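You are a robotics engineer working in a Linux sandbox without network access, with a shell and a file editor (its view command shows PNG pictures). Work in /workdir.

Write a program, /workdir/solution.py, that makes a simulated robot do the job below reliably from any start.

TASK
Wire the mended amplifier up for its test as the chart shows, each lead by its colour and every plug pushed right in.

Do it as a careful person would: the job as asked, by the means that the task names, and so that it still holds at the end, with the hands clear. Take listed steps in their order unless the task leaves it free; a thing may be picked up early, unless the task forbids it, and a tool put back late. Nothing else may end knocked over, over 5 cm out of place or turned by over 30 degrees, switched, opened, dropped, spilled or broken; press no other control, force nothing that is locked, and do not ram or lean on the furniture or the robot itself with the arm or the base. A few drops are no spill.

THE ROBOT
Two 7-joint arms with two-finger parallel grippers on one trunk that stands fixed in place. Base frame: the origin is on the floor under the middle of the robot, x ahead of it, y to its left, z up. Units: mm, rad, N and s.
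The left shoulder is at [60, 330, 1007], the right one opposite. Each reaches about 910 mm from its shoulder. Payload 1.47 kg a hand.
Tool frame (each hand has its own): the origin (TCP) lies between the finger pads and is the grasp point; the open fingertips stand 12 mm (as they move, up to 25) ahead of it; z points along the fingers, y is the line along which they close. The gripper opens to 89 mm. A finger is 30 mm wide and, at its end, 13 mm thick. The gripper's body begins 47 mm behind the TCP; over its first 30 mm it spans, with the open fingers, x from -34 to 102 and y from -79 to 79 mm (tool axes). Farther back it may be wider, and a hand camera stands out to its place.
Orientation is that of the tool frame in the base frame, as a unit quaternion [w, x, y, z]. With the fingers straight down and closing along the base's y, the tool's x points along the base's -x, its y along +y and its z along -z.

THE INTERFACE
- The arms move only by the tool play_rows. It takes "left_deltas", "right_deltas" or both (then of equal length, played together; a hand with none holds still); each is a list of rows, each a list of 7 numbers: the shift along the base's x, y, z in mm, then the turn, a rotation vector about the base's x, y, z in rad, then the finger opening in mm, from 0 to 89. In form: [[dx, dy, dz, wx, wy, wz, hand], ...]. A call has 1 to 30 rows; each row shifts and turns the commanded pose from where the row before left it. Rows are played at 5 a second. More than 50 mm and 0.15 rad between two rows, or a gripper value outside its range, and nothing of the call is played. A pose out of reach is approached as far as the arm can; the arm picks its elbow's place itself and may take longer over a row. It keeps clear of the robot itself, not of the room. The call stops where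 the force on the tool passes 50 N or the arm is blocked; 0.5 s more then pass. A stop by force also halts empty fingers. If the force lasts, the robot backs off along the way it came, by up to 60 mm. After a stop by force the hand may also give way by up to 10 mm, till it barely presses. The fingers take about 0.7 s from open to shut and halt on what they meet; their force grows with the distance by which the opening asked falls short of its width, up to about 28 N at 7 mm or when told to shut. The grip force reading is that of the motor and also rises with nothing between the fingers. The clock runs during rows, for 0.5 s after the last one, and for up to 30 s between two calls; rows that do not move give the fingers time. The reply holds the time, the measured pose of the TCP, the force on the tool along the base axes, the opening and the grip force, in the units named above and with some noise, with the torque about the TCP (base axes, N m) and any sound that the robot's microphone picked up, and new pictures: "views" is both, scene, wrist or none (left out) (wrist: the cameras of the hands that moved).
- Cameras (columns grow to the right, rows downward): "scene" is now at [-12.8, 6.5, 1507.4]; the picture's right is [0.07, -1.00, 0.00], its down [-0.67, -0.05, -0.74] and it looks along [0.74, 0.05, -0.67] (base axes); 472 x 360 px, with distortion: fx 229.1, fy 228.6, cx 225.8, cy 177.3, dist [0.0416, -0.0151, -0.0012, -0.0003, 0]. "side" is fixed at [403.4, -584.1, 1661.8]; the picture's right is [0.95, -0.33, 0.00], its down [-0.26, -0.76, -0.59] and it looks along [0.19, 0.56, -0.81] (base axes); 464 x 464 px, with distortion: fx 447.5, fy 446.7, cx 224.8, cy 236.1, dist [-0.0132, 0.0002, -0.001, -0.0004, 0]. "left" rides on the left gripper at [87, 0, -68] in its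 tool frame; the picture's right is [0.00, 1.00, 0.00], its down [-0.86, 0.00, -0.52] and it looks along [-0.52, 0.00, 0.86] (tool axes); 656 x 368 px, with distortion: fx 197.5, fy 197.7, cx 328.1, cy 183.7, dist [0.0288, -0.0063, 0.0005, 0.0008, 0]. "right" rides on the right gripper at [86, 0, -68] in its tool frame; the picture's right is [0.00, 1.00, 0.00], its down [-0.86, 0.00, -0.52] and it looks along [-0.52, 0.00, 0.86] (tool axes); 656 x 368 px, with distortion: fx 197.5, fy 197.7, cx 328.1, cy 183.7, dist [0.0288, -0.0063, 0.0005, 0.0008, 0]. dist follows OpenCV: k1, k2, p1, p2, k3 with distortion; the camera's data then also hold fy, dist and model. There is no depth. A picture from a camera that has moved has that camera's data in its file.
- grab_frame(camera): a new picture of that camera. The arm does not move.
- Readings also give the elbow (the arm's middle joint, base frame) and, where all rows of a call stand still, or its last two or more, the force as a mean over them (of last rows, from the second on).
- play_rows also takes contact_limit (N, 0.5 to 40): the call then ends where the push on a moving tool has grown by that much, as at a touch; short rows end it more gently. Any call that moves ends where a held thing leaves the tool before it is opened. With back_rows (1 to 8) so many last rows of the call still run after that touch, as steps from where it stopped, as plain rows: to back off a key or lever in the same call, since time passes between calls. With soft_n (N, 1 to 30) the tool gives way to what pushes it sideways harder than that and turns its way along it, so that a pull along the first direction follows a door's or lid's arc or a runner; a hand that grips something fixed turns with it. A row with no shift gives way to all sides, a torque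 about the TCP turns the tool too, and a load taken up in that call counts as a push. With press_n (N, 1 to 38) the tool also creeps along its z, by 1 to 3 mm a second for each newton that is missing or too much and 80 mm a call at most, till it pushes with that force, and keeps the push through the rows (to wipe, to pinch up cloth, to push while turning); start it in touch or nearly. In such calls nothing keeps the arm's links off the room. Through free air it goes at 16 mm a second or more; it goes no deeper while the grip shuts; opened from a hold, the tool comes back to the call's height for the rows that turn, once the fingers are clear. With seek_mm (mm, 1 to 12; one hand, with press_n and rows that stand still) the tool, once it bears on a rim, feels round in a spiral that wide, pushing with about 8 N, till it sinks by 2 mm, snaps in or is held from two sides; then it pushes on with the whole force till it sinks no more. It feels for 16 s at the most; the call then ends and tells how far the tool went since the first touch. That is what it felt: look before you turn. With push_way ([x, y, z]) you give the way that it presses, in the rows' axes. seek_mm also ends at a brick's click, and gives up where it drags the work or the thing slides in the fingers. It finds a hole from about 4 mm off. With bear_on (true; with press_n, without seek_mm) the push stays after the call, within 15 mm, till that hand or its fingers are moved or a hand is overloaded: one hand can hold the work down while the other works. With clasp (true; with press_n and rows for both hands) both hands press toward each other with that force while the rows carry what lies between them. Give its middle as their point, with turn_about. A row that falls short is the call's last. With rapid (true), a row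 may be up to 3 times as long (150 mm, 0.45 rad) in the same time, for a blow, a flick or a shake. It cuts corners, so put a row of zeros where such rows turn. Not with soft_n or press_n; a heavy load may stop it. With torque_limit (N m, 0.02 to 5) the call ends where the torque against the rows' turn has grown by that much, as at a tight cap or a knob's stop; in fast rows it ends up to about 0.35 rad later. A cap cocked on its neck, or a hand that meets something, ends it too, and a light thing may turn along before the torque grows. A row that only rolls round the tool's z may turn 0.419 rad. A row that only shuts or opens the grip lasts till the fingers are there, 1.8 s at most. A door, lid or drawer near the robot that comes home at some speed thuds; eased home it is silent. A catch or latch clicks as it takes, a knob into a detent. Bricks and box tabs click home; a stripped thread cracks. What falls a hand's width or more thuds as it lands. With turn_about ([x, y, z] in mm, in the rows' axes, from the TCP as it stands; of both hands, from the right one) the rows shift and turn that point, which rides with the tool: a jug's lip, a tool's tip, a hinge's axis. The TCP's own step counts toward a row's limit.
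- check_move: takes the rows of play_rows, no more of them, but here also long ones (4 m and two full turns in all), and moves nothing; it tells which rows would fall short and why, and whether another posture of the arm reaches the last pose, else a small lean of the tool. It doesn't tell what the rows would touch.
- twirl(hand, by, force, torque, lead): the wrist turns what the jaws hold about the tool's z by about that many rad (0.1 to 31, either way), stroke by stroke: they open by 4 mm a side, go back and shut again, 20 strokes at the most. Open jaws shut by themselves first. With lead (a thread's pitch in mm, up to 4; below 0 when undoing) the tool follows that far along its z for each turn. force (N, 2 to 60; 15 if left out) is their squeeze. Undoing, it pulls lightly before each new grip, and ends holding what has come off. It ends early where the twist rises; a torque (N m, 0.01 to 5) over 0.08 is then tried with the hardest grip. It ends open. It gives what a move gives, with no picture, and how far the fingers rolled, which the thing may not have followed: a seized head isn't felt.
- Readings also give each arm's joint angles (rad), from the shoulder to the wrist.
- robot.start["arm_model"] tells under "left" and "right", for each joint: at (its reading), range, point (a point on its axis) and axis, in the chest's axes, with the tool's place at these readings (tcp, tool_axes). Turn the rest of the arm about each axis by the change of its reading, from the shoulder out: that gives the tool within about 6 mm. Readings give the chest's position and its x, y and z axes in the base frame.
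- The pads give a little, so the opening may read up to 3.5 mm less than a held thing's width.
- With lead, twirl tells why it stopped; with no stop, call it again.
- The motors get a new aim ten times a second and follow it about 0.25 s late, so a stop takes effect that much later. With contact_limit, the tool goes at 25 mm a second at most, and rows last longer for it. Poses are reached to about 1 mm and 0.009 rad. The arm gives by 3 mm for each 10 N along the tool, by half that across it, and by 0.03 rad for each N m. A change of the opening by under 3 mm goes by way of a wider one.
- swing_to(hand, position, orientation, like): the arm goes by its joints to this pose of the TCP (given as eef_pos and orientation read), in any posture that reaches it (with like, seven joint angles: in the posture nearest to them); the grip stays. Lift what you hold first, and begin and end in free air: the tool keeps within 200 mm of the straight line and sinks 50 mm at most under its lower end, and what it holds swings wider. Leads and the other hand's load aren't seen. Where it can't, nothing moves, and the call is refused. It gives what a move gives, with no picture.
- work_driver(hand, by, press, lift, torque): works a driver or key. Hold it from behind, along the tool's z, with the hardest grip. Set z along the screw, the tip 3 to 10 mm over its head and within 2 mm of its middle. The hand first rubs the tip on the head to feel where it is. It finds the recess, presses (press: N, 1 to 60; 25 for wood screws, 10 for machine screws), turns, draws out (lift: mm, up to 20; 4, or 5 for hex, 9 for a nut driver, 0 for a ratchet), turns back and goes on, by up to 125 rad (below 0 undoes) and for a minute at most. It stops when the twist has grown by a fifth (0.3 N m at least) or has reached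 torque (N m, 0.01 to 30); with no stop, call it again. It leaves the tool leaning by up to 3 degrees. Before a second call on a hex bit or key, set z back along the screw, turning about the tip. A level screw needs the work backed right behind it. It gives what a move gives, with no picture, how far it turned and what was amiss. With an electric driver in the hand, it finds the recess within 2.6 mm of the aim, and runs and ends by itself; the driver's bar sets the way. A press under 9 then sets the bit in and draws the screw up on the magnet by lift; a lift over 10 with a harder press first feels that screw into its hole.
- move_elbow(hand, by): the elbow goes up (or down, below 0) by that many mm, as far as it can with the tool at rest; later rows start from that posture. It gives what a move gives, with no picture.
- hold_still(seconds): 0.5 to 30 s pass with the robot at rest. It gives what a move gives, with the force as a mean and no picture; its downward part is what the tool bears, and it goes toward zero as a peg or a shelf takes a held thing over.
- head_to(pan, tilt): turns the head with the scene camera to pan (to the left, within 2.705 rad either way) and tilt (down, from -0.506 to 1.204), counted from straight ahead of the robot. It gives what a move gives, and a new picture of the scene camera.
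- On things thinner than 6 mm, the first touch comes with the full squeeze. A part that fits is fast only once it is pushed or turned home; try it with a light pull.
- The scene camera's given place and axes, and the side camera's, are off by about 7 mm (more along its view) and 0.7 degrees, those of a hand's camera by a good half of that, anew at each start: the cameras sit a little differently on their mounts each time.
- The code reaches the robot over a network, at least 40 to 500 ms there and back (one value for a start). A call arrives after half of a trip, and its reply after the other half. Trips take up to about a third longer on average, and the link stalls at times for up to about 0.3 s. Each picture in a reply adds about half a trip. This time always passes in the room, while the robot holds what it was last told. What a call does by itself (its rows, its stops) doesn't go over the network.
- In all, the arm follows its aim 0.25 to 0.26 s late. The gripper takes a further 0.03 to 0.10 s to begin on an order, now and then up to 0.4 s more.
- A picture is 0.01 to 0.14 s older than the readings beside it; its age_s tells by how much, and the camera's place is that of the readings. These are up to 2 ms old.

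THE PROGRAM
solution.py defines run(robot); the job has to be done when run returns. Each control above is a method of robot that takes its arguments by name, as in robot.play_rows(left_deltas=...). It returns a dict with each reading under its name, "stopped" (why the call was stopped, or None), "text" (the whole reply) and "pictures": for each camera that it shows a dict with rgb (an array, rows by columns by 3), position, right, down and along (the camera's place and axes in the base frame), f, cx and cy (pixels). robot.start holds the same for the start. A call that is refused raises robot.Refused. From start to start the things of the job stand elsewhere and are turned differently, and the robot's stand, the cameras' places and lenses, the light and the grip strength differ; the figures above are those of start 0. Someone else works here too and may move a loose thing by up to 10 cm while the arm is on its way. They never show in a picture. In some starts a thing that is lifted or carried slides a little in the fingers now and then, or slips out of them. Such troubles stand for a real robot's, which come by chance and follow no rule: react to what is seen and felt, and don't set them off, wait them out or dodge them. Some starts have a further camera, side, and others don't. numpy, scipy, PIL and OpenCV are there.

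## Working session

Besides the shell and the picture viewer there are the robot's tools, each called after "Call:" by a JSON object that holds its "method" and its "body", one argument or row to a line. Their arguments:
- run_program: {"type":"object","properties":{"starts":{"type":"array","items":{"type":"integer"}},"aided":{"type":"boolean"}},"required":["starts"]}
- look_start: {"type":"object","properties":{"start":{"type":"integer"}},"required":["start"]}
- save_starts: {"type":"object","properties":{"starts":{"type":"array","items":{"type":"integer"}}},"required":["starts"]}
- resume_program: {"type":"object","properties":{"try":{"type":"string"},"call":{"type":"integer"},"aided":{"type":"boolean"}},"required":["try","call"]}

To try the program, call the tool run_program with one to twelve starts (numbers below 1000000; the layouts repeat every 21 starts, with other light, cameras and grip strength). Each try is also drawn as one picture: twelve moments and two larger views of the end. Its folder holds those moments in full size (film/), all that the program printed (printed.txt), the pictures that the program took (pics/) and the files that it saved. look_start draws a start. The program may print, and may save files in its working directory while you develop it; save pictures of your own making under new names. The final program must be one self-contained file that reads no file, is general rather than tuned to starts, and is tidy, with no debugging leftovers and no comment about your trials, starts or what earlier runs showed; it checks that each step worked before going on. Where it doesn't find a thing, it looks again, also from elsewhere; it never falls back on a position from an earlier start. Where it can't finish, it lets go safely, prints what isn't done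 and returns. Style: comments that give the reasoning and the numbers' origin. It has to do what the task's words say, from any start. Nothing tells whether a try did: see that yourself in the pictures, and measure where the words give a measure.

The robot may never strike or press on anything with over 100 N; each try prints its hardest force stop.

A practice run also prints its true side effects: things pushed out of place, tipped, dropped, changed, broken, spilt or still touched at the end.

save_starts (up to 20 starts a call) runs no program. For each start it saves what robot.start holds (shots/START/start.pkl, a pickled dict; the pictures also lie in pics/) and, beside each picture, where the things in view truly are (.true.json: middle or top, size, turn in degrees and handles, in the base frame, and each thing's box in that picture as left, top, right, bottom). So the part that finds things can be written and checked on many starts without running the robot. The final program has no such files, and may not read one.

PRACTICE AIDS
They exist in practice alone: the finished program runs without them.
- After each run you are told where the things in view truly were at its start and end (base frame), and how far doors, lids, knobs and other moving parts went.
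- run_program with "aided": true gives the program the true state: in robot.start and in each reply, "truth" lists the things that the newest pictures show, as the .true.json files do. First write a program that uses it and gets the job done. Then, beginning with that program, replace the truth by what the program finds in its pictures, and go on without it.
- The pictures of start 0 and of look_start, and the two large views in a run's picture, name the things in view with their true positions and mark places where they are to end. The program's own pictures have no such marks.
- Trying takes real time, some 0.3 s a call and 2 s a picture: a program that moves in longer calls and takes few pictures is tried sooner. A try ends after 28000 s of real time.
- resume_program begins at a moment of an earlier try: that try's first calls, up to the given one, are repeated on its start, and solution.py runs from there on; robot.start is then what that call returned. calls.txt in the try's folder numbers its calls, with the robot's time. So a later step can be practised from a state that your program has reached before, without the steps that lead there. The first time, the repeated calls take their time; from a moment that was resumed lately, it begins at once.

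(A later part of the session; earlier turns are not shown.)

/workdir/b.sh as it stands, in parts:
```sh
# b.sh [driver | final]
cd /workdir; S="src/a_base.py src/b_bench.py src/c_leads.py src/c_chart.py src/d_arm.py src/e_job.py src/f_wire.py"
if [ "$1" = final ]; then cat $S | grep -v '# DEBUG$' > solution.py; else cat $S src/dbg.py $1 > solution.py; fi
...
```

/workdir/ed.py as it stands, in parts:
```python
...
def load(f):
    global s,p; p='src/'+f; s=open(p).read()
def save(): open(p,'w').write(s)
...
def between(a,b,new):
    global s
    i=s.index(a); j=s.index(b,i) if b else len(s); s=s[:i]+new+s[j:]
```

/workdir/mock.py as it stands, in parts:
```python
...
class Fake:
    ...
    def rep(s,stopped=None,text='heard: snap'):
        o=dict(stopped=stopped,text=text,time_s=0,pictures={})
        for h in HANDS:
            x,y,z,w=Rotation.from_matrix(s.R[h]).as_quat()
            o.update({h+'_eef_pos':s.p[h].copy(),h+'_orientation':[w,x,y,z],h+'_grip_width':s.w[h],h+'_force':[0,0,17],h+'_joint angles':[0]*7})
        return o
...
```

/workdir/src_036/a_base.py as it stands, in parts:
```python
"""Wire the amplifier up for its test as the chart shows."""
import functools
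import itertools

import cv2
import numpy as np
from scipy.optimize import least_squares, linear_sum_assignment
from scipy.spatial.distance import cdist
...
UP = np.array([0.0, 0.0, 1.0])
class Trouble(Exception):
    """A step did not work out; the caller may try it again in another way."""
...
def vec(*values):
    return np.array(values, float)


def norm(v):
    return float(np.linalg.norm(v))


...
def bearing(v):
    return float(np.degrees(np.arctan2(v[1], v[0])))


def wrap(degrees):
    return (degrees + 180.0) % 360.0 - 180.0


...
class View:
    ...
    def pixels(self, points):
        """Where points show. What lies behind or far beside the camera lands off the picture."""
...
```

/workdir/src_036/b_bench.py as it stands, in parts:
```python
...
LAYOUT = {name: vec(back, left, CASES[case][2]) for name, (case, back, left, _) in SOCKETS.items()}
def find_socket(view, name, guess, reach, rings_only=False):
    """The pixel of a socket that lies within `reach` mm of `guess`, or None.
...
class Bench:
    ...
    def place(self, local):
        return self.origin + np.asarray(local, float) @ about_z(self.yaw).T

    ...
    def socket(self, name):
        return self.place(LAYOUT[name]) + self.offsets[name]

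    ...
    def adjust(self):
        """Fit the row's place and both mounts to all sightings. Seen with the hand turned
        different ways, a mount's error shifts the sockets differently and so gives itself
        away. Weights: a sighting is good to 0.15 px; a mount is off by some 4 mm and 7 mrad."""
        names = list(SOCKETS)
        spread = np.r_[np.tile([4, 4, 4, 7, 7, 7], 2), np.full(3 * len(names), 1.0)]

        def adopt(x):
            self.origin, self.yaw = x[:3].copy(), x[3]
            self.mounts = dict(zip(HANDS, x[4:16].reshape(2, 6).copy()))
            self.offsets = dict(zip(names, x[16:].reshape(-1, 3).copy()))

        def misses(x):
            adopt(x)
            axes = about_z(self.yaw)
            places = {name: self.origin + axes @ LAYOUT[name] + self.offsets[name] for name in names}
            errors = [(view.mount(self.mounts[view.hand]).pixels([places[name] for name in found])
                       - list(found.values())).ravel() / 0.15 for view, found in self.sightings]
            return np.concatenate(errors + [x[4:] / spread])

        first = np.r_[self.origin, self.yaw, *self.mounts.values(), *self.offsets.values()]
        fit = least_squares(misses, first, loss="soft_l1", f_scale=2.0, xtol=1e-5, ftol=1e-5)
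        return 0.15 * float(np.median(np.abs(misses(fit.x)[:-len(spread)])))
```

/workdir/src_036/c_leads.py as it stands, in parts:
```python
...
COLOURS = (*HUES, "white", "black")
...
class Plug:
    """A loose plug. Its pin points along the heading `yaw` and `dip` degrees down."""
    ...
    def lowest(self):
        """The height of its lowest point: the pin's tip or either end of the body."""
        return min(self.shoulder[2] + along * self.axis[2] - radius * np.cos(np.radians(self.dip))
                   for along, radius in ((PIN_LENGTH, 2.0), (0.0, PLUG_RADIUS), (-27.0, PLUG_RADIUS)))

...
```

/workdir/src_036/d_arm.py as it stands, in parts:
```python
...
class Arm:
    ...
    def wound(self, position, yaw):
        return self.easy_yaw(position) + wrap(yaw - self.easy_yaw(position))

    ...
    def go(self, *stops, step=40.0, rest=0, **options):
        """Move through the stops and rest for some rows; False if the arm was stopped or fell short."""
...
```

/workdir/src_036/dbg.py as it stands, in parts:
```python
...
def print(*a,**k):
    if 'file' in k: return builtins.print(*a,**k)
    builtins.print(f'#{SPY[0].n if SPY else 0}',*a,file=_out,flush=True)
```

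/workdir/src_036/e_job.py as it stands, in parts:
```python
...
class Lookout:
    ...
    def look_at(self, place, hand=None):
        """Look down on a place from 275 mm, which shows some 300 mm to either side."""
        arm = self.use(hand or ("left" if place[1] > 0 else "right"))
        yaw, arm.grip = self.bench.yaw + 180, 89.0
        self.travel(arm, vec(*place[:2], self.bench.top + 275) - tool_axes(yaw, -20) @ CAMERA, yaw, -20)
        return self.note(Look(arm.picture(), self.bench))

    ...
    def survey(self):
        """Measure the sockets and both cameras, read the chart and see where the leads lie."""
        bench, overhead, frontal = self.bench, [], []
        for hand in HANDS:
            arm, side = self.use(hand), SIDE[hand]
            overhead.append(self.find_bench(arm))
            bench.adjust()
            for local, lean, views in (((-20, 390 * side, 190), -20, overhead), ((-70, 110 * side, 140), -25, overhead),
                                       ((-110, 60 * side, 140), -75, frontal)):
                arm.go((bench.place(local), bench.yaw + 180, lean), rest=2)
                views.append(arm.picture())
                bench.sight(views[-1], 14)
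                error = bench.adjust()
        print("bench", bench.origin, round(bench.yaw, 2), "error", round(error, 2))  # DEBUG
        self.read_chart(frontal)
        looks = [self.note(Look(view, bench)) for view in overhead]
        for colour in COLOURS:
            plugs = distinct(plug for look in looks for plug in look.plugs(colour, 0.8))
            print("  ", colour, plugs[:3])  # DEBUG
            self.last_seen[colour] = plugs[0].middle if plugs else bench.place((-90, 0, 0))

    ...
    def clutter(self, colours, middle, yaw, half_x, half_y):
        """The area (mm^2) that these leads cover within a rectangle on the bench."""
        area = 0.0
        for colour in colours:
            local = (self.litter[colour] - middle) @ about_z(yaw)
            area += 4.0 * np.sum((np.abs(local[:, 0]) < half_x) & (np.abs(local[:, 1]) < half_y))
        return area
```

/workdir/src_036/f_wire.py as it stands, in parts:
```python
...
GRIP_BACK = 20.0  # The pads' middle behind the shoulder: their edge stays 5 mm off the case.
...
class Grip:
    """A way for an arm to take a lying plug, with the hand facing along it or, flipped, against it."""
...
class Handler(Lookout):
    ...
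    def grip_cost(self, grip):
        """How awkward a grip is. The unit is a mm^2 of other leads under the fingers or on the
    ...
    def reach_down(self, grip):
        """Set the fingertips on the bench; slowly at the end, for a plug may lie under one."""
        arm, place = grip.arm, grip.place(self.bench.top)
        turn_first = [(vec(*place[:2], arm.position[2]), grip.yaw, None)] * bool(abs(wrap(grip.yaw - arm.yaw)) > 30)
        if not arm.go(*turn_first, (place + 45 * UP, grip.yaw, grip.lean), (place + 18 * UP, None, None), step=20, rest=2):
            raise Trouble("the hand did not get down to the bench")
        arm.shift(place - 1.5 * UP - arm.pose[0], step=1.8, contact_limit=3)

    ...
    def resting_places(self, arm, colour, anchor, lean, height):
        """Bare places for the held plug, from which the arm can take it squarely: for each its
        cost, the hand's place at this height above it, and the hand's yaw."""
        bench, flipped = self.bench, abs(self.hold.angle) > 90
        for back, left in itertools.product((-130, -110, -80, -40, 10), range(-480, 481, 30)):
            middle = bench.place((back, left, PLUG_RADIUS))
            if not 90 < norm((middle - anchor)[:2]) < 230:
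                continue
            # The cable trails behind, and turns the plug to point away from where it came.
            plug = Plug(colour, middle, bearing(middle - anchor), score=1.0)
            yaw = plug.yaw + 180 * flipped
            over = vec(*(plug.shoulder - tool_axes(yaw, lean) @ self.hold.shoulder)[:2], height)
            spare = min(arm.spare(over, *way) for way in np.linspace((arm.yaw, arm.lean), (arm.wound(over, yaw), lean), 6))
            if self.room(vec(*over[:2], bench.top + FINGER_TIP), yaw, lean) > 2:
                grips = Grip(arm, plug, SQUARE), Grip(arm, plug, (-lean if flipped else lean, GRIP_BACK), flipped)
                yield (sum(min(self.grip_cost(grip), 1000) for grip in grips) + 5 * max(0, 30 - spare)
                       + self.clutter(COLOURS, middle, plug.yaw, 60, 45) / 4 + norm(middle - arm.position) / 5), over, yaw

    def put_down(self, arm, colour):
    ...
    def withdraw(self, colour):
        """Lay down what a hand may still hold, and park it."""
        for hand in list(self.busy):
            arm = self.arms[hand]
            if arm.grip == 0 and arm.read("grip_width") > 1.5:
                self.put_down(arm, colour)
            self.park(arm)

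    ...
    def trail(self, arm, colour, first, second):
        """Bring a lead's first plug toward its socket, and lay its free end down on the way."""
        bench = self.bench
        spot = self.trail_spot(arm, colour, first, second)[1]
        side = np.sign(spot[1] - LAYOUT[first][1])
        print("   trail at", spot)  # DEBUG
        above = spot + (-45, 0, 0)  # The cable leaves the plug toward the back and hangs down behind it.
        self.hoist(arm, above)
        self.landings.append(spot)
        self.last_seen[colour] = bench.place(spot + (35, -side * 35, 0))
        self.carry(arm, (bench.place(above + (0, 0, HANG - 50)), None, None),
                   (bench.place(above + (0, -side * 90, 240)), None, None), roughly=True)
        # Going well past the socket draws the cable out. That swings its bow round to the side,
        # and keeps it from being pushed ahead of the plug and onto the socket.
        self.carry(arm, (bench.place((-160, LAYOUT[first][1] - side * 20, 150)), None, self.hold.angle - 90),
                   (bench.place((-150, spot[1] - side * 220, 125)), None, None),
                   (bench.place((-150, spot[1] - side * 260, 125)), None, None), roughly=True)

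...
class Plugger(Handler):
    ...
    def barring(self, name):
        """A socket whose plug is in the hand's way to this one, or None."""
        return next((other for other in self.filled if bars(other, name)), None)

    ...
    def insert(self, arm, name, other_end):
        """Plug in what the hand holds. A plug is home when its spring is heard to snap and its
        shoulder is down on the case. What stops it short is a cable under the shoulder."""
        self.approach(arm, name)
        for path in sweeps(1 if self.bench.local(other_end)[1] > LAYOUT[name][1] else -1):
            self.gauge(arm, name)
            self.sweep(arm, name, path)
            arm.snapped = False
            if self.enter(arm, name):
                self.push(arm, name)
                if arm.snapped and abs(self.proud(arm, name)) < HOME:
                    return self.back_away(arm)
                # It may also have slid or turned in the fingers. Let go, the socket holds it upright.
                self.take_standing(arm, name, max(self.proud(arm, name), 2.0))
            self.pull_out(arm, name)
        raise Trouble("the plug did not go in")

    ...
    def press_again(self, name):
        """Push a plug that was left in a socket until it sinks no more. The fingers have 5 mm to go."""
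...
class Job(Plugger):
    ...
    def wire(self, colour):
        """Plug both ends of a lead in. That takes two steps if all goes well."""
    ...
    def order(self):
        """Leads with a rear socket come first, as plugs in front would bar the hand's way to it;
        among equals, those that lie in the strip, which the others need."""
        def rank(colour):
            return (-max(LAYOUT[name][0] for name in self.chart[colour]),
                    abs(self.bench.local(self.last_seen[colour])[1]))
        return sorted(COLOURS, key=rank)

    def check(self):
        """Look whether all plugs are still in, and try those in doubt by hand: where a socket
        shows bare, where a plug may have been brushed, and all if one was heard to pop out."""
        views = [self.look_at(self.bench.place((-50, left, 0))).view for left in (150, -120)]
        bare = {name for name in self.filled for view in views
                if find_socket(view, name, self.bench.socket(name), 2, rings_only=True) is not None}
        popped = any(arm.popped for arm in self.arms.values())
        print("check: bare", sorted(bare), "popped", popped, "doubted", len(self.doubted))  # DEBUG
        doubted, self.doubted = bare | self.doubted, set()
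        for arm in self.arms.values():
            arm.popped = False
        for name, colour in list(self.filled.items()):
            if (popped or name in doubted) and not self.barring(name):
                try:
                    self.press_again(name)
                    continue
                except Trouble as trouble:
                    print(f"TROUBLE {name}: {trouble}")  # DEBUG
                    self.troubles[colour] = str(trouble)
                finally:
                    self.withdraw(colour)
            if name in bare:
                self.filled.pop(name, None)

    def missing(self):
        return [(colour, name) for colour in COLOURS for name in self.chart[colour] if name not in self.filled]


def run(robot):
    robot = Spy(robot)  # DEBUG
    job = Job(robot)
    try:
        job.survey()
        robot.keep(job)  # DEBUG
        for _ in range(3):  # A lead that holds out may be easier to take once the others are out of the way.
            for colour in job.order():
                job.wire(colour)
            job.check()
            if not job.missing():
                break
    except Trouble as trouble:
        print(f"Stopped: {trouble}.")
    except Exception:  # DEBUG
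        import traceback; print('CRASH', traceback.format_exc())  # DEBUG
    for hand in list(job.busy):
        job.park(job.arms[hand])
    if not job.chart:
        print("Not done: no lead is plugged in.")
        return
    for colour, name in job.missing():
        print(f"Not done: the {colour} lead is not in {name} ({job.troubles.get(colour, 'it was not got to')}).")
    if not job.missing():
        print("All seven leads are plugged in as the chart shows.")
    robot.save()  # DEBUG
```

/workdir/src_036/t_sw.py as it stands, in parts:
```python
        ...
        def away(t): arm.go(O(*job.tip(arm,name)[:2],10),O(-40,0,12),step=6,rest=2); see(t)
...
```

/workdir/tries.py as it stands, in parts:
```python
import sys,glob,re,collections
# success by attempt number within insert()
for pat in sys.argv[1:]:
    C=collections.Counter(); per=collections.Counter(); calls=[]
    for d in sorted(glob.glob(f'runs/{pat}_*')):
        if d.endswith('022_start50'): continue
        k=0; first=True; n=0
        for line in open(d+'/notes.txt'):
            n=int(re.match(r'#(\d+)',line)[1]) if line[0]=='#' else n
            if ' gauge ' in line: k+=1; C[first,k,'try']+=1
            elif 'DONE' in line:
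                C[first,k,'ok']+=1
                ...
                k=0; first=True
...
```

```bash
cd /workdir && cat runs/0[23]*/notes.txt | grep -o "error [0-9.]*" | sort | uniq -c | awk '{printf "%s:%s ",$3,$1}'; echo; for n in 929 936 980 984 1021 1052; do sed -n ${n}p solution.py; done; cat runs/0{22,29,36}*/notes.txt | grep -o "far share [0-9.]*" | sort | uniq -c | head -12 | awk '{printf "%s:%s ",$4,$1}'; echo; cat runs/0{22,29,36}*/notes.txt | grep -o -E "TROUBLE.*" | sed 's/TROUBLE [a-z]* lead//' | sort | uniq -c; cat runs/0{22,29,36}*/notes.txt | grep -o "take: past [0-9.]*" | awk '{printf "%.0f\n",$3}' | sort -n | uniq -c | awk '{printf "%s:%s ",$2,$1}'; echo;  cat runs/036*/notes.txt | grep -c seek; cat runs/029*/notes.txt | grep -c seek;  cat runs/029*/notes.txt | grep -c entry
```

```text
0.05:1 0.06:4 0.07:3 0.08:9 0.09:8 0.1:8 0.11:5 0.12:4 0.13:2 0.14:3 0.15:3 0.16:1 
            seen = Plug(seen.colour, seen.middle - UP * (seen.lowest() - self.bench.top), seen.yaw, seen.dip, seen.score)
        if not arm.go(*turn_first, (place + 45 * UP, grip.yaw, grip.lean), (place + 18 * UP, None, None), step=20, rest=2):
            spare = min(arm.spare(over, *way) for way in np.linspace((arm.yaw, arm.lean), (arm.wound(over, yaw), lean), 6))
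                       + self.clutter(COLOURS, middle, plug.yaw, 60, 45) / 4 + norm(middle - arm.position) / 5), over, yaw
                    grip = Grip(arm, Plug(colour, near.mean(0), bearing(ways[:, 2]) + turned, score=1.0), (lean, GRIP_BACK))
                repeats = sum(70 if norm(old - spot) < 25 else 30 * (abs(old[1] - spot[1]) < 120) for old in self.landings)
0.0:6 0.09:1 0.12:2 0.15:3 0.16:2 0.17:4 0.18:3 0.19:1 0.2:2 0.21:4 0.22:5 0.23:3 
      2 : no part of it can be taken
      1 : the fingers did not close on a plug in the socket
     11 : the fingers did not close on one plug
      1 : the pin did not meet the case
     18 : the plug did not go in
      7 : the plug is not where it was seen
      3 : the plug was not carried to its place
      1 TROUBLE straighten: there is no room for the second hand
0:5 2:5 3:2 4:4 5:350 6:60 7:8 8:50 9:32 10:41 11:13 12:1 13:1 
40
69
255
```

```bash
cd /workdir && python3 - <<'EOF'
import ed
from ed import rep,between
ed.load('a_base.py')
rep('''"""Wire the amplifier up for its test as the chart shows."""''','''"""Wire the amplifier up for its test as the chart shows.

The hand cameras measure the sockets, read the chart and find the plugs by colour. Lead by
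lead, one plug is picked up and pushed home while the other is laid down in front of the
instruments; then that one follows. A plug counts as right in when it is heard to snap and
is felt to stand on the case. Lengths are in mm, forces in N and angles in degrees.
"""''')
ed.save()
ed.load('b_bench.py')
rep('''        away. Weights: a sighting is good to 0.15 px; a mount is off by some 4 mm and 7 mrad."""''','''        away. Weights: a sighting is good to 0.15 px; a mount is off by some 4 mm and 7 mrad.
        Returns the usual miss in pixels."""''')
ed.save()
ed.load('e_job.py')
rep('''        print("bench", bench.origin, round(bench.yaw, 2), "error", round(error, 2))  # DEBUG
''','''        print("bench", bench.origin, round(bench.yaw, 2), "error", round(error, 2))  # DEBUG
        if error > 1.0:  # A pixel is about 1 mm here, and a pin must be set within 2 mm.
            raise Trouble("the pictures do not agree on where the sockets are")
''')
ed.save()
ed.load('f_wire.py')
rep('''            seen = Plug(seen.colour, seen.middle - UP * (seen.lowest() - self.bench.top), seen.yaw, seen.dip, seen.score)
''','''            lowered = seen.middle - UP * (seen.lowest() - self.bench.top)
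            seen = Plug(seen.colour, lowered, seen.yaw, seen.dip, seen.score)
''')
rep('''        turn_first = [(vec(*place[:2], arm.position[2]), grip.yaw, None)] * bool(abs(wrap(grip.yaw - arm.yaw)) > 30)
        if not arm.go(*turn_first, (place + 45 * UP, grip.yaw, grip.lean), (place + 18 * UP, None, None), step=20, rest=2):
''','''        stops = [(place + 45 * UP, grip.yaw, grip.lean), (place + 18 * UP, None, None)]
        if abs(wrap(grip.yaw - arm.yaw)) > 30:  # A wide turn is made up high, where it sweeps nothing along.
            stops.insert(0, (vec(*place[:2], arm.position[2]), grip.yaw, None))
        if not arm.go(*stops, step=20, rest=2):
''')
rep('''            spare = min(arm.spare(over, *way) for way in np.linspace((arm.yaw, arm.lean), (arm.wound(over, yaw), lean), 6))
''','''            turning = np.linspace((arm.yaw, arm.lean), (arm.wound(over, yaw), lean), 6)
            spare = min(arm.spare(over, *way) for way in turning)
''')
rep('''                yield (sum(min(self.grip_cost(grip), 1000) for grip in grips) + 5 * max(0, 30 - spare)
                       + self.clutter(COLOURS, middle, plug.yaw, 60, 45) / 4 + norm(middle - arm.position) / 5), over, yaw
''','''                cost = sum(min(self.grip_cost(grip), 1000) for grip in grips) + 5 * max(0, 30 - spare)
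                cost += self.clutter(COLOURS, middle, plug.yaw, 60, 45) / 4 + norm(middle - arm.position) / 5
                yield cost, over, yaw
''')
rep('''                    grip = Grip(arm, Plug(colour, near.mean(0), bearing(ways[:, 2]) + turned, score=1.0), (lean, GRIP_BACK))
''','''                    piece = Plug(colour, near.mean(0), bearing(ways[:, 2]) + turned, score=1.0)
                    grip = Grip(arm, piece, (lean, GRIP_BACK))
''')
rep('''                repeats = sum(70 if norm(old - spot) < 25 else 30 * (abs(old[1] - spot[1]) < 120) for old in self.landings)
''','''                repeats = sum(70 if norm(old - spot) < 25 else 30 * (abs(old[1] - spot[1]) < 120)
                              for old in self.landings)
''')
rep('''        side = np.sign(spot[1] - LAYOUT[first][1])
        print("   trail at"''','''        if spot is None:
            raise Trouble("the arm cannot lift the lead high enough there")
        side = np.sign(spot[1] - LAYOUT[first][1])
        print("   trail at"''')
rep('''shoulder is down on the case. What stops it short is a cable under the shoulder."""''','''shoulder is down on the case. A cable under the shoulder stops it 2 to 5 mm short."""''')
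between('    def check(self):','    def missing(self)','''    def doubts(self):
        """The filled sockets that show bare, and all those whose plugs should be tried by hand:
        also where one may have been brushed, and every one if a plug was heard to pop out."""
        views = [self.look_at(self.bench.place((-50, left, 0))).view for left in (150, -120)]
        bare = {name for name in self.filled for view in views
                if find_socket(view, name, self.bench.socket(name), 2, rings_only=True) is not None}
        popped = any(arm.popped for arm in self.arms.values())
        print("check: bare", sorted(bare), "popped", popped, "doubted", len(self.doubted))  # DEBUG
        doubted = [name for name in self.filled if popped or name in bare | self.doubted]
        self.doubted.clear()
        for arm in self.arms.values():
            arm.popped = False
        return bare, doubted

    def check(self):
        """Make sure that the plugs are still in. True if all are, and none had to be touched."""
        bare, doubted = self.doubts()
        touched = [name for name in doubted if not self.barring(name)]
        for name in touched:
            colour = self.filled[name]
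            try:
                self.press_again(name)
                bare.discard(name)
            except Trouble as trouble:
                print(f"TROUBLE {name}: {trouble}")  # DEBUG
                self.troubles[colour] = str(trouble)
            finally:
                self.withdraw(colour)
        for name in bare:
            self.filled.pop(name, None)
        return not touched and not self.missing()

''')
rep('''        for _ in range(3):  # A lead that holds out may be easier to take once the others are out of the way.
            for colour in job.order():
                job.wire(colour)
            job.check()
            if not job.missing():
                break
''','''        for _ in range(4):  # A lead that holds out may be easier to take once the others are out of the way.
            for colour in job.order():
                job.wire(colour)
            if job.check():
                break
''')
ed.save()
EOF
bash b.sh; for s in 1 2 3 4; do python3 mock.py $s 0.15 | tail -1; grep -E "CRASH|Not done|All seven|Stopped" notes.txt | head -3; done
```

```text
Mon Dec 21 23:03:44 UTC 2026
calls 475 time 7
calls 713 time 9
calls 775 time 11
calls 549 time 6
```

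Call:
{"method": "run_program", "body": {
  "starts": [64,65,68,69,70,72,74,76,79,83,102,155]
}}

```text
start 64: the program ran to its end; ended at 1175 s after 539 calls; force stops 0; side effects: none; picture: runs/037_start64/film.png
truly, at the start (base frame, mm): red test lead middle [508.0, -111.0, 743.0]; red plug middle [594.0, -42.0, 748.0], turned 142.0 degrees; red plug middle [553.0, -10.0, 748.0], turned 142.0 degrees; black test lead middle [667.0, -377.0, 745.0]; black plug middle [557.0, -393.0, 748.0], turned -68.0 degrees; black plug middle [577.0, -441.0, 748.0], turned -68.0 degrees; yellow test lead middle [612.0, -247.0, 745.0]; yellow plug middle [605.0, -136.0, 748.0], turned -160.0 degrees; yellow plug middle [556.0, -153.0, 748.0], turned -160.0 degrees; green test lead middle [787.0, 362.0, 745.0]; green plug middle [676.0, 367.0, 748.0], turned -79.0 degrees; green plug middle [686.0, 316.0, 748.0], turned -79.0 degrees; blue test lead middle [513.0, 311.0, 744.0]; blue plug middle [547.0, 206.0, 748.0], turned 32.0 degrees; blue plug middle [592.0, 233.0, 748.0], turned 32.0 degrees; white test lead middle [645.0, 446.0, 745.0]
truly, at the end (base frame, mm): red test lead middle [685.0, 82.0, 827.0]; red plug middle [715.0, 55.0, 790.0], turned -90.0 degrees; red plug middle [670.0, 145.0, 804.0], turned -18.0 degrees; black test lead middle [700.0, 54.0, 828.0]; black plug middle [715.0, 25.0, 790.0], turned -91.0 degrees; black plug middle [670.0, 115.0, 804.0], turned -92.0 degrees; yellow test lead middle [669.0, 135.0, 813.0]; yellow plug middle [670.0, 245.0, 796.0], turned 136.0 degrees; yellow plug middle [670.0, 55.0, 790.0], turned -89.0 degrees; green test lead middle [689.0, 97.0, 835.0]; green plug middle [670.0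, 25.0, 790.0], turned -89.0 degrees; green plug middle [670.0, 214.0, 796.0], turned -132.0 degrees; blue test lead middle [716.0, -29.0, 818.0]; blue plug middle [715.0, -35.0, 790.0], turned -91.0 degrees; blue plug middle [670.0, -85.0, 786.0], turned 130.0 degrees; white test lead middle [694.0, -171.0, 820.0]

start 65: the program ran to its end; ended at 1224 s after 564 calls; force stops 0; side effects: none; picture: runs/037_start65/film.png
truly, at the start (base frame, mm): red test lead middle [552.0, -85.0, 745.0]; red plug middle [602.0, 13.0, 748.0], turned 167.0 degrees; red plug middle [551.0, 25.0, 748.0], turned 167.0 degrees; black test lead middle [749.0, -503.0, 745.0]; black plug middle [675.0, -420.0, 748.0], turned -125.0 degrees; black plug middle [646.0, -463.0, 748.0], turned -125.0 degrees; yellow test lead middle [583.0, -289.0, 745.0]; yellow plug middle [610.0, -182.0, 748.0], turned 179.0 degrees; yellow plug middle [559.0, -182.0, 748.0], turned 179.0 degrees; green test lead middle [757.0, 326.0, 745.0]; green plug middle [649.0, 353.0, 748.0], turned -91.0 degrees; green plug middle [649.0, 301.0, 748.0], turned -91.0 degrees; blue test lead middle [584.0, 226.0, 745.0]; blue plug middle [548.0, 122.0, 748.0], turned -6.0 degrees; blue plug middle [599.0, 117.0, 748.0], turned -6.0 degrees; white test lead middle [718.0, 445.0, 745.0]
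truly, at the end (base frame, mm): red test lead middle [688.0, 121.0, 832.0]; red plug middle [670.0, 145.0, 804.0], turned -179.0 degrees; red plug middle [715.0, 55.0, 790.0], turned -89.0 degrees; black test lead middle [696.0, 24.0, 843.0]; black plug middle [670.0, 115.0, 804.0], turned 1.0 degrees; black plug middle [715.0, 25.0, 790.0], turned -90.0 degrees; yellow test lead middle [686.0, 144.0, 821.0]; yellow plug middle [670.0, 245.0, 796.0], turned 134.0 degrees; yellow plug middle [670.0, 55.0, 790.0], turned -90.0 degrees; green test lead middle [701.0, 114.0, 831.0]; green plug middle [670.0, 25.0, 790.0], turned -89.0 degrees; green plug middle [670.0, 215.0, 796.0], turned 48.0 degrees; blue test lead middle [723.0, -29.0, 825.0]; blue plug middle [715.0, -35.0, 790.0], turned -89.0 degrees; blue plug middle [670.0, -85.0, 786.0], turned -44.0 degrees; white test lead middle [706.0, -166.0, 830.0]

start 68: the program ran to its end; ended at 1100 s after 480 calls; force stops 0; side effects: none; picture: runs/037_start68/film.png
truly, at the start (base frame, mm): red test lead middle [589.0, -69.0, 745.0]; red plug middle [592.0, 41.0, 748.0], turned -168.0 degrees; red plug middle [541.0, 30.0, 748.0], turned -168.0 degrees; black test lead middle [648.0, -411.0, 745.0]; black plug middle [551.0, -358.0, 748.0], turned -105.0 degrees; black plug middle [537.0, -408.0, 748.0], turned -105.0 degrees; yellow test lead middle [516.0, -258.0, 744.0]; yellow plug middle [598.0, -183.0, 748.0], turned 146.0 degrees; yellow plug middle [555.0, -154.0, 748.0], turned 146.0 degrees; green test lead middle [852.0, 326.0, 745.0]; green plug middle [751.0, 372.0, 748.0], turned -101.0 degrees; green plug middle [741.0, 321.0, 748.0], turned -101.0 degrees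; blue test lead middle [565.0, 303.0, 745.0]; blue plug middle [540.0, 195.0, 748.0], turned 15.0 degrees; blue plug middle [591.0, 209.0, 748.0], turned 15.0 degrees; white test lead middle [652.0, 396.0, 745.0]
truly, at the end (base frame, mm): red test lead middle [706.0, 109.0, 837.0]; red plug middle [670.0, 145.0, 804.0], turned -125.0 degrees; red plug middle [715.0, 55.0, 790.0], turned -90.0 degrees; black test lead middle [696.0, 51.0, 822.0]; black plug middle [715.0, 25.0, 790.0], turned -90.0 degrees; black plug middle [670.0, 115.0, 804.0], turned -84.0 degrees; yellow test lead middle [711.0, 138.0, 822.0]; yellow plug middle [670.0, 245.0, 796.0], turned 136.0 degrees; yellow plug middle [670.0, 55.0, 790.0], turned -90.0 degrees; green test lead middle [710.0, 113.0, 825.0]; green plug middle [670.0, 25.0, 790.0], turned -89.0 degrees; green plug middle [670.0, 215.0, 796.0], turned -41.0 degrees; blue test lead middle [691.0, -47.0, 806.0]; blue plug middle [715.0, -35.0, 790.0], turned -90.0 degrees; blue plug middle [670.0, -85.0, 786.0], turned -85.0 degrees; white test lead middle [646.0, -158.0, 801.0]

start 69: the program ran to its end; ended at 1005 s after 470 calls; force stops 0; side effects: none; picture: runs/037_start69/film.png
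truly, at the start (base frame, mm): red test lead middle [596.0, -59.0, 745.0]; red plug middle [614.0, 50.0, 748.0], turned -176.0 degrees; red plug middle [562.0, 47.0, 748.0], turned -176.0 degrees; black test lead middle [786.0, -475.0, 745.0]; black plug middle [693.0, -416.0, 748.0], turned -109.0 degrees; black plug middle [676.0, -466.0, 748.0], turned -109.0 degrees; yellow test lead middle [585.0, -269.0, 745.0]; yellow plug middle [619.0, -164.0, 748.0], turned 176.0 degrees; yellow plug middle [568.0, -160.0, 748.0], turned 176.0 degrees; green test lead middle [852.0, 396.0, 745.0]; green plug middle [746.0, 365.0, 748.0], turned -60.0 degrees; green plug middle [772.0, 320.0, 748.0], turned -60.0 degrees; blue test lead middle [534.0, 285.0, 745.0]; blue plug middle [537.0, 175.0, 748.0], turned 15.0 degrees; blue plug middle [587.0, 188.0, 748.0], turned 15.0 degrees; white test lead middle [676.0, 392.0, 745.0]
truly, at the end (base frame, mm): red test lead middle [708.0, 73.0, 826.0]; red plug middle [670.0, 145.0, 804.0], turned -130.0 degrees; red plug middle [715.0, 55.0, 790.0], turned -91.0 degrees; black test lead middle [703.0, 70.0, 825.0]; black plug middle [670.0, 115.0, 804.0], turned 87.0 degrees; black plug middle [715.0, 25.0, 790.0], turned -90.0 degrees; yellow test lead middle [710.0, 140.0, 823.0]; yellow plug middle [670.0, 245.0, 796.0], turned 136.0 degrees; yellow plug middle [670.0, 55.0, 790.0], turned -90.0 degrees; green test lead middle [707.0, 107.0, 828.0]; green plug middle [670.0, 215.0, 796.0], turned 107.0 degrees; green plug middle [670.0, 25.0, 790.0], turned -90.0 degrees; blue test lead middle [723.0, -40.0, 816.0]; blue plug middle [715.0, -35.0, 790.0], turned -89.0 degrees; blue plug middle [670.0, -85.0, 786.0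], turned -19.0 degrees; white test lead middle [675.0, -125.0, 851.0]

start 70: the program ran to its end; ended at 1868 s after 756 calls; force stops 0; side effects: none; picture: runs/037_start70/film.png
truly, at the start (base frame, mm): red test lead middle [545.0, -105.0, 745.0]; red plug middle [586.0, -3.0, 748.0], turned 172.0 degrees; red plug middle [535.0, 5.0, 748.0], turned 172.0 degrees; black test lead middle [668.0, -360.0, 745.0]; black plug middle [567.0, -314.0, 748.0], turned -102.0 degrees; black plug middle [557.0, -365.0, 748.0], turned -101.0 degrees; yellow test lead middle [574.0, -234.0, 745.0]; yellow plug middle [583.0, -124.0, 748.0], turned -171.0 degrees; yellow plug middle [532.0, -132.0, 748.0], turned -171.0 degrees; green test lead middle [747.0, 318.0, 745.0]; green plug middle [647.0, 364.0, 748.0], turned -101.0 degrees; green plug middle [636.0, 313.0, 748.0], turned -101.0 degrees; blue test lead middle [526.0, 230.0, 744.0]; blue plug middle [564.0, 127.0, 748.0], turned 34.0 degrees; blue plug middle [607.0, 155.0, 748.0], turned 34.0 degrees; white test lead middle [661.0, 371.0, 745.0]
truly, at the end (base frame, mm): red test lead middle [703.0, 67.0, 813.0]; red plug middle [670.0, 145.0, 804.0], turned -131.0 degrees; red plug middle [715.0, 55.0, 790.0], turned -91.0 degrees; black test lead middle [687.0, 50.0, 816.0]; black plug middle [670.0, 115.0, 804.0], turned 122.0 degrees; black plug middle [715.0, 25.0, 790.0], turned -92.0 degrees; yellow test lead middle [712.0, 144.0, 819.0]; yellow plug middle [670.0, 245.0, 796.0], turned 136.0 degrees; yellow plug middle [670.0, 55.0, 790.0], turned -89.0 degrees; green test lead middle [696.0, 140.0, 835.0]; green plug middle [670.0, 25.0, 790.0], turned 90.0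 degrees; green plug middle [670.0, 215.0, 796.0], turned 39.0 degrees; blue test lead middle [727.0, -31.0, 829.0]; blue plug middle [715.0, -35.0, 790.0], turned -91.0 degrees; blue plug middle [670.0, -85.0, 786.0], turned 20.0 degrees; white test lead middle [700.0, -168.0, 825.0]

start 72: the program ran to its end; ended at 1761 s after 795 calls; force stops 0; side effects: none; picture: runs/037_start72/film.png
truly, at the start (base frame, mm): red test lead middle [522.0, -56.0, 744.0]; red plug middle [578.0, 39.0, 748.0], turned 163.0 degrees; red plug middle [529.0, 54.0, 748.0], turned 163.0 degrees; black test lead middle [725.0, -388.0, 745.0]; black plug middle [611.0, -393.0, 748.0], turned -61.0 degrees; black plug middle [636.0, -439.0, 748.0], turned -61.0 degrees; yellow test lead middle [607.0, -239.0, 745.0]; yellow plug middle [590.0, -130.0, 748.0], turned -158.0 degrees; yellow plug middle [542.0, -149.0, 748.0], turned -158.0 degrees; green test lead middle [762.0, 353.0, 745.0]; green plug middle [652.0, 353.0, 748.0], turned -76.0 degrees; green plug middle [664.0, 303.0, 748.0], turned -76.0 degrees; blue test lead middle [607.0, 287.0, 745.0]; blue plug middle [570.0, 183.0, 748.0], turned -6.0 degrees; blue plug middle [622.0, 177.0, 748.0], turned -6.0 degrees; white test lead middle [728.0, 484.0, 745.0]
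truly, at the end (base frame, mm): red test lead middle [693.0, 75.0, 813.0]; red plug middle [715.0, 55.0, 790.0], turned -90.0 degrees; red plug middle [670.0, 145.0, 804.0], turned 86.0 degrees; black test lead middle [710.0, 75.0, 822.0]; black plug middle [670.0, 115.0, 804.0], turned 90.0 degrees; black plug middle [715.0, 25.0, 790.0], turned -90.0 degrees; yellow test lead middle [682.0, 151.0, 820.0]; yellow plug middle [670.0, 245.0, 796.0], turned 94.0 degrees; yellow plug middle [670.0, 55.0, 790.0], turned 0.0 degrees; green test lead middle [710.0, 119.0, 826.0]; green plug middle [670.0, 25.0, 790.0], turned -89.0 degrees; green plug middle [670.0, 215.0, 796.0], turned 0.0 degrees; blue test lead middle [726.0, -30.0, 819.0]; blue plug middle [715.0, -35.0, 790.0], turned -90.0 degrees; blue plug middle [670.0, -85.0, 786.0], turned 36.0 degrees; white test lead middle [651.0, -162.0, 804.0]

start 74: the program ran to its end; ended at 1101 s after 517 calls; force stops 0; side effects: none; picture: runs/037_start74/film.png
truly, at the start (base frame, mm): red test lead middle [555.0, -76.0, 745.0]; red plug middle [581.0, 29.0, 748.0], turned 175.0 degrees; red plug middle [530.0, 33.0, 748.0], turned 175.0 degrees; black test lead middle [783.0, -442.0, 745.0]; black plug middle [678.0, -407.0, 748.0], turned -95.0 degrees; black plug middle [674.0, -459.0, 748.0], turned -95.0 degrees; yellow test lead middle [516.0, -249.0, 744.0]; yellow plug middle [582.0, -161.0, 748.0], turned 157.0 degrees; yellow plug middle [534.0, -140.0, 748.0], turned 157.0 degrees; green test lead middle [763.0, 313.0, 745.0]; green plug middle [672.0, 375.0, 748.0], turned -111.0 degrees; green plug middle [654.0, 327.0, 748.0], turned -111.0 degrees; blue test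 lead middle [610.0, 223.0, 745.0]; blue plug middle [561.0, 126.0, 748.0], turned -16.0 degrees; blue plug middle [611.0, 111.0, 748.0], turned -16.0 degrees; white test lead middle [669.0, 483.0, 745.0]
truly, at the end (base frame, mm): red test lead middle [696.0, 86.0, 840.0]; red plug middle [715.0, 55.0, 790.0], turned -90.0 degrees; red plug middle [670.0, 145.0, 804.0], turned 90.0 degrees; black test lead middle [718.0, 65.0, 817.0]; black plug middle [715.0, 25.0, 790.0], turned -90.0 degrees; black plug middle [670.0, 115.0, 804.0], turned -87.0 degrees; yellow test lead middle [694.0, 151.0, 820.0]; yellow plug middle [670.0, 245.0, 796.0], turned 111.0 degrees; yellow plug middle [670.0, 55.0, 790.0], turned -88.0 degrees; green test lead middle [706.0, 122.0, 828.0]; green plug middle [670.0, 25.0, 790.0], turned -88.0 degrees; green plug middle [670.0, 215.0, 796.0], turned -44.0 degrees; blue test lead middle [745.0, -57.0, 817.0]; blue plug middle [715.0, -35.0, 790.0], turned -90.0 degrees; blue plug middle [670.0, -85.0, 786.0], turned -44.0 degrees; white test lead middle [720.0, -165.0, 824.0]

start 76: the program ran to its end; ended at 1236 s after 497 calls; force stops 0; side effects: none; picture: runs/037_start76/film.png
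truly, at the start (base frame, mm): red test lead middle [594.0, -38.0, 745.0]; red plug middle [580.0, 71.0, 748.0], turned -159.0 degrees; red plug middle [532.0, 53.0, 748.0], turned -159.0 degrees; black test lead middle [779.0, -448.0, 745.0]; black plug middle [677.0, -406.0, 748.0], turned -99.0 degrees; black plug middle [669.0, -457.0, 748.0], turned -99.0 degrees; yellow test lead middle [540.0, -237.0, 745.0]; yellow plug middle [618.0, -160.0, 748.0], turned 148.0 degrees; yellow plug middle [574.0, -132.0, 748.0], turned 148.0 degrees; green test lead middle [858.0, 323.0, 745.0]; green plug middle [760.0, 375.0, 748.0], turned -105.0 degrees; green plug middle [747.0, 325.0, 748.0], turned -105.0 degrees; blue test lead middle [562.0, 281.0, 745.0]; blue plug middle [537.0, 173.0, 748.0], turned 1.0 degrees; blue plug middle [589.0, 174.0, 748.0], turned 1.0 degrees; white test lead middle [773.0, 422.0, 745.0]
truly, at the end (base frame, mm): red test lead middle [694.0, 81.0, 840.0]; red plug middle [670.0, 145.0, 804.0], turned -94.0 degrees; red plug middle [715.0, 55.0, 790.0], turned -92.0 degrees; black test lead middle [740.0, 67.0, 823.0]; black plug middle [715.0, 25.0, 790.0], turned -90.0 degrees; black plug middle [670.0, 115.0, 804.0], turned -38.0 degrees; yellow test lead middle [709.0, 147.0, 823.0]; yellow plug middle [670.0, 245.0, 796.0], turned 135.0 degrees; yellow plug middle [670.0, 55.0, 790.0], turned -89.0 degrees; green test lead middle [703.0, 125.0, 825.0]; green plug middle [670.0, 215.0, 796.0], turned 87.0 degrees; green plug middle [670.0, 25.0, 790.0], turned -134.0 degrees; blue test lead middle [725.0, -92.0, 824.0]; blue plug middle [715.0, -35.0, 790.0], turned -91.0 degrees; blue plug middle [670.0, -85.0, 786.0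], turned -40.0 degrees; white test lead middle [715.0, -166.0, 828.0]

start 79: the program ran to its end; ended at 1169 s after 457 calls; force stops 0; side effects: none; picture: runs/037_start79/film.png
truly, at the start (base frame, mm): red test lead middle [577.0, -25.0, 745.0]; red plug middle [603.0, 82.0, 748.0], turned 180.0 degrees; red plug middle [551.0, 82.0, 748.0], turned 180.0 degrees; black test lead middle [693.0, -357.0, 745.0]; black plug middle [581.0, -350.0, 748.0], turned -58.0 degrees; black plug middle [608.0, -394.0, 748.0], turned -58.0 degrees; yellow test lead middle [600.0, -235.0, 745.0]; yellow plug middle [606.0, -125.0, 748.0], turned -169.0 degrees; yellow plug middle [554.0, -134.0, 748.0], turned -169.0 degrees; green test lead middle [818.0, 350.0, 745.0]; green plug middle [712.0, 383.0, 748.0], turned -94.0 degrees; green plug middle [709.0, 331.0, 748.0], turned -94.0 degrees; blue test lead middle [537.0, 325.0, 745.0]; blue plug middle [561.0, 217.0, 748.0], turned 26.0 degrees; blue plug middle [608.0, 240.0, 748.0], turned 26.0 degrees; white test lead middle [677.0, 476.0, 745.0]
truly, at the end (base frame, mm): red test lead middle [716.0, 83.0, 829.0]; red plug middle [670.0, 145.0, 804.0], turned 87.0 degrees; red plug middle [715.0, 55.0, 790.0], turned -90.0 degrees; black test lead middle [715.0, 85.0, 820.0]; black plug middle [715.0, 25.0, 790.0], turned -89.0 degrees; black plug middle [670.0, 115.0, 804.0], turned -90.0 degrees; yellow test lead middle [713.0, 144.0, 820.0]; yellow plug middle [670.0, 245.0, 796.0], turned 135.0 degrees; yellow plug middle [670.0, 55.0, 790.0], turned -90.0 degrees; green test lead middle [713.0, 113.0, 820.0]; green plug middle [670.0, 25.0, 790.0], turned -88.0 degrees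; green plug middle [670.0, 215.0, 796.0], turned 3.0 degrees; blue test lead middle [719.0, -20.0, 837.0]; blue plug middle [715.0, -35.0, 790.0], turned -90.0 degrees; blue plug middle [670.0, -85.0, 786.0], turned 90.0 degrees; white test lead middle [715.0, -144.0, 817.0]

start 83: the program ran to its end; ended at 2598 s after 1228 calls; force stops 0; side effects: none; picture: runs/037_start83/film.png
truly, at the start (base frame, mm): red test lead middle [501.0, -32.0, 742.0]; red plug middle [579.0, 45.0, 748.0], turned 148.0 degrees; red plug middle [535.0, 73.0, 748.0], turned 148.0 degrees; black test lead middle [743.0, -391.0, 745.0]; black plug middle [639.0, -431.0, 748.0], turned -58.0 degrees; black plug middle [670.0, -472.0, 748.0], turned -58.0 degrees; yellow test lead middle [583.0, -284.0, 745.0]; yellow plug middle [619.0, -179.0, 748.0], turned 177.0 degrees; yellow plug middle [567.0, -176.0, 748.0], turned 177.0 degrees; green test lead middle [848.0, 300.0, 745.0]; green plug middle [767.0, 358.0, 748.0], turned -111.0 degrees; green plug middle [749.0, 310.0, 748.0], turned -111.0 degrees; blue test lead middle [539.0, 313.0, 745.0]; blue plug middle [543.0, 202.0, 748.0], turned 16.0 degrees; blue plug middle [593.0, 217.0, 748.0], turned 16.0 degrees; white test lead middle [759.0, 348.0, 745.0]
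truly, at the end (base frame, mm): red test lead middle [681.0, 71.0, 809.0]; red plug middle [715.0, 55.0, 790.0], turned -91.0 degrees; red plug middle [670.0, 145.0, 804.0], turned 117.0 degrees; black test lead middle [683.0, 52.0, 808.0]; black plug middle [670.0, 115.0, 804.0], turned 90.0 degrees; black plug middle [715.0, 25.0, 790.0], turned -86.0 degrees; yellow test lead middle [691.0, 138.0, 822.0]; yellow plug middle [670.0, 55.0, 790.0], turned 107.0 degrees; yellow plug middle [670.0, 245.0, 796.0], turned -91.0 degrees; green test lead middle [713.0, 114.0, 829.0]; green plug middle [670.0, 25.0, 790.0], turned -86.0 degrees; green plug middle [670.0, 215.0, 796.0], turned 134.0 degrees; blue test lead middle [710.0, -20.0, 813.0]; blue plug middle [715.0, -35.0, 790.0], turned -89.0 degrees; blue plug middle [670.0, -85.0, 786.0], turned 135.0 degrees; white test lead middle [695.0, -131.0, 843.0]

start 102: the program ran to its end; ended at 1129 s after 502 calls; force stops 0; side effects: none; picture: runs/037_start102/film.png
truly, at the start (base frame, mm): red test lead middle [546.0, -47.0, 745.0]; red plug middle [594.0, 52.0, 748.0], turned 167.0 degrees; red plug middle [544.0, 63.0, 748.0], turned 167.0 degrees; black test lead middle [652.0, -355.0, 745.0]; black plug middle [544.0, -319.0, 748.0], turned -81.0 degrees; black plug middle [552.0, -370.0, 748.0], turned -81.0 degrees; yellow test lead middle [556.0, -299.0, 745.0]; yellow plug middle [611.0, -203.0, 748.0], turned 164.0 degrees; yellow plug middle [561.0, -188.0, 748.0], turned 164.0 degrees; green test lead middle [774.0, 375.0, 745.0]; green plug middle [664.0, 375.0, 748.0], turned -77.0 degrees; green plug middle [676.0, 324.0, 748.0], turned -77.0 degrees; blue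 test lead middle [623.0, 286.0, 745.0]; blue plug middle [565.0, 193.0, 748.0], turned -20.0 degrees; blue plug middle [614.0, 175.0, 748.0], turned -20.0 degrees; white test lead middle [702.0, 483.0, 745.0]
truly, at the end (base frame, mm): red test lead middle [687.0, 111.0, 818.0]; red plug middle [670.0, 144.0, 804.0], turned 73.0 degrees; red plug middle [715.0, 55.0, 790.0], turned -90.0 degrees; black test lead middle [707.0, 68.0, 828.0]; black plug middle [670.0, 115.0, 804.0], turned 90.0 degrees; black plug middle [715.0, 25.0, 790.0], turned -90.0 degrees; yellow test lead middle [705.0, 157.0, 815.0]; yellow plug middle [670.0, 245.0, 796.0], turned 133.0 degrees; yellow plug middle [670.0, 55.0, 790.0], turned -89.0 degrees; green test lead middle [669.0, 114.0, 828.0]; green plug middle [670.0, 25.0, 790.0], turned -90.0 degrees; green plug middle [670.0, 215.0, 796.0], turned -69.0 degrees; blue test lead middle [720.0, -33.0, 814.0]; blue plug middle [715.0, -35.0, 790.0], turned -89.0 degrees; blue plug middle [670.0, -85.0, 786.0], turned 1.0 degrees; white test lead middle [706.0, -165.0, 830.0]

start 155: the program ran to its end; ended at 1115 s after 481 calls; force stops 0; side effects: none; picture: runs/037_start155/film.png
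truly, at the start (base frame, mm): red test lead middle [587.0, -76.0, 751.0]; red plug middle [617.0, -26.0, 748.0], turned 176.0 degrees; red plug middle [565.0, -23.0, 748.0], turned 176.0 degrees; black test lead middle [714.0, -439.0, 745.0]; black plug middle [609.0, -403.0, 748.0], turned -96.0 degrees; black plug middle [604.0, -454.0, 748.0], turned -96.0 degrees; yellow test lead middle [577.0, -209.0, 745.0]; yellow plug middle [610.0, -104.0, 748.0], turned 176.0 degrees; yellow plug middle [558.0, -100.0, 748.0], turned 176.0 degrees; green test lead middle [819.0, 404.0, 745.0]; green plug middle [712.0, 375.0, 748.0], turned -61.0 degrees; green plug middle [737.0, 329.0, 748.0], turned -61.0 degrees; blue test lead middle [588.0, 330.0, 745.0]; blue plug middle [542.0, 229.0, 748.0], turned -11.0 degrees; blue plug middle [593.0, 220.0, 748.0], turned -11.0 degrees; white test lead middle [753.0, 534.0, 745.0]
truly, at the end (base frame, mm): red test lead middle [698.0, 138.0, 824.0]; red plug middle [670.0, 145.0, 804.0], turned -76.0 degrees; red plug middle [715.0, 55.0, 790.0], turned -89.0 degrees; black test lead middle [737.0, 58.0, 822.0]; black plug middle [715.0, 25.0, 790.0], turned -90.0 degrees; black plug middle [670.0, 115.0, 804.0], turned -63.0 degrees; yellow test lead middle [705.0, 136.0, 826.0]; yellow plug middle [670.0, 245.0, 796.0], turned 91.0 degrees; yellow plug middle [670.0, 55.0, 790.0], turned -89.0 degrees; green test lead middle [711.0, 117.0, 828.0]; green plug middle [670.0, 25.0, 790.0], turned -90.0 degrees; green plug middle [670.0, 215.0, 796.0], turned 45.0 degrees; blue test lead middle [722.0, -44.0, 815.0]; blue plug middle [715.0, -35.0, 790.0], turned -90.0 degrees; blue plug middle [670.0, -85.0, 786.0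], turned -44.0 degrees; white test lead middle [705.0, -167.0, 829.0]
```

```bash
cd /workdir; ls runs | tail -15; grep -c "All seven" runs/037*/notes.txt; python3 tries.py 037 | tail -30
```

```text
036_start81
036_start82
036_start84
037_start102
037_start155
037_start64
037_start65
037_start68
037_start69
037_start70
037_start72
037_start74
037_start76
037_start79
037_start83
runs/037_start102/notes.txt:1
runs/037_start155/notes.txt:1
runs/037_start64/notes.txt:1
runs/037_start65/notes.txt:1
runs/037_start68/notes.txt:1
runs/037_start69/notes.txt:1
runs/037_start70/notes.txt:1
runs/037_start72/notes.txt:1
runs/037_start74/notes.txt:1
runs/037_start76/notes.txt:1
runs/037_start79/notes.txt:1
runs/037_start83/notes.txt:1
037 [502, 481, 539, 564, 479, 470, 756, 795, 516, 497, 457, 1228]
  first round ['150/170', '12/20', '2/8', '2/6', '1/4']
  later rounds ['1/4', '2/3', '0/1', '0/1', '0/1']
   {'supply 0 V': 3, 'amplifier GND': 2, 'amplifier IN': 6, 'amplifier V+': 3, 'amplifier COM': 2, 'meter COM': 1, 'generator COM': 1, 'speaker +': 1, 'amplifier SPK-': 1}
```

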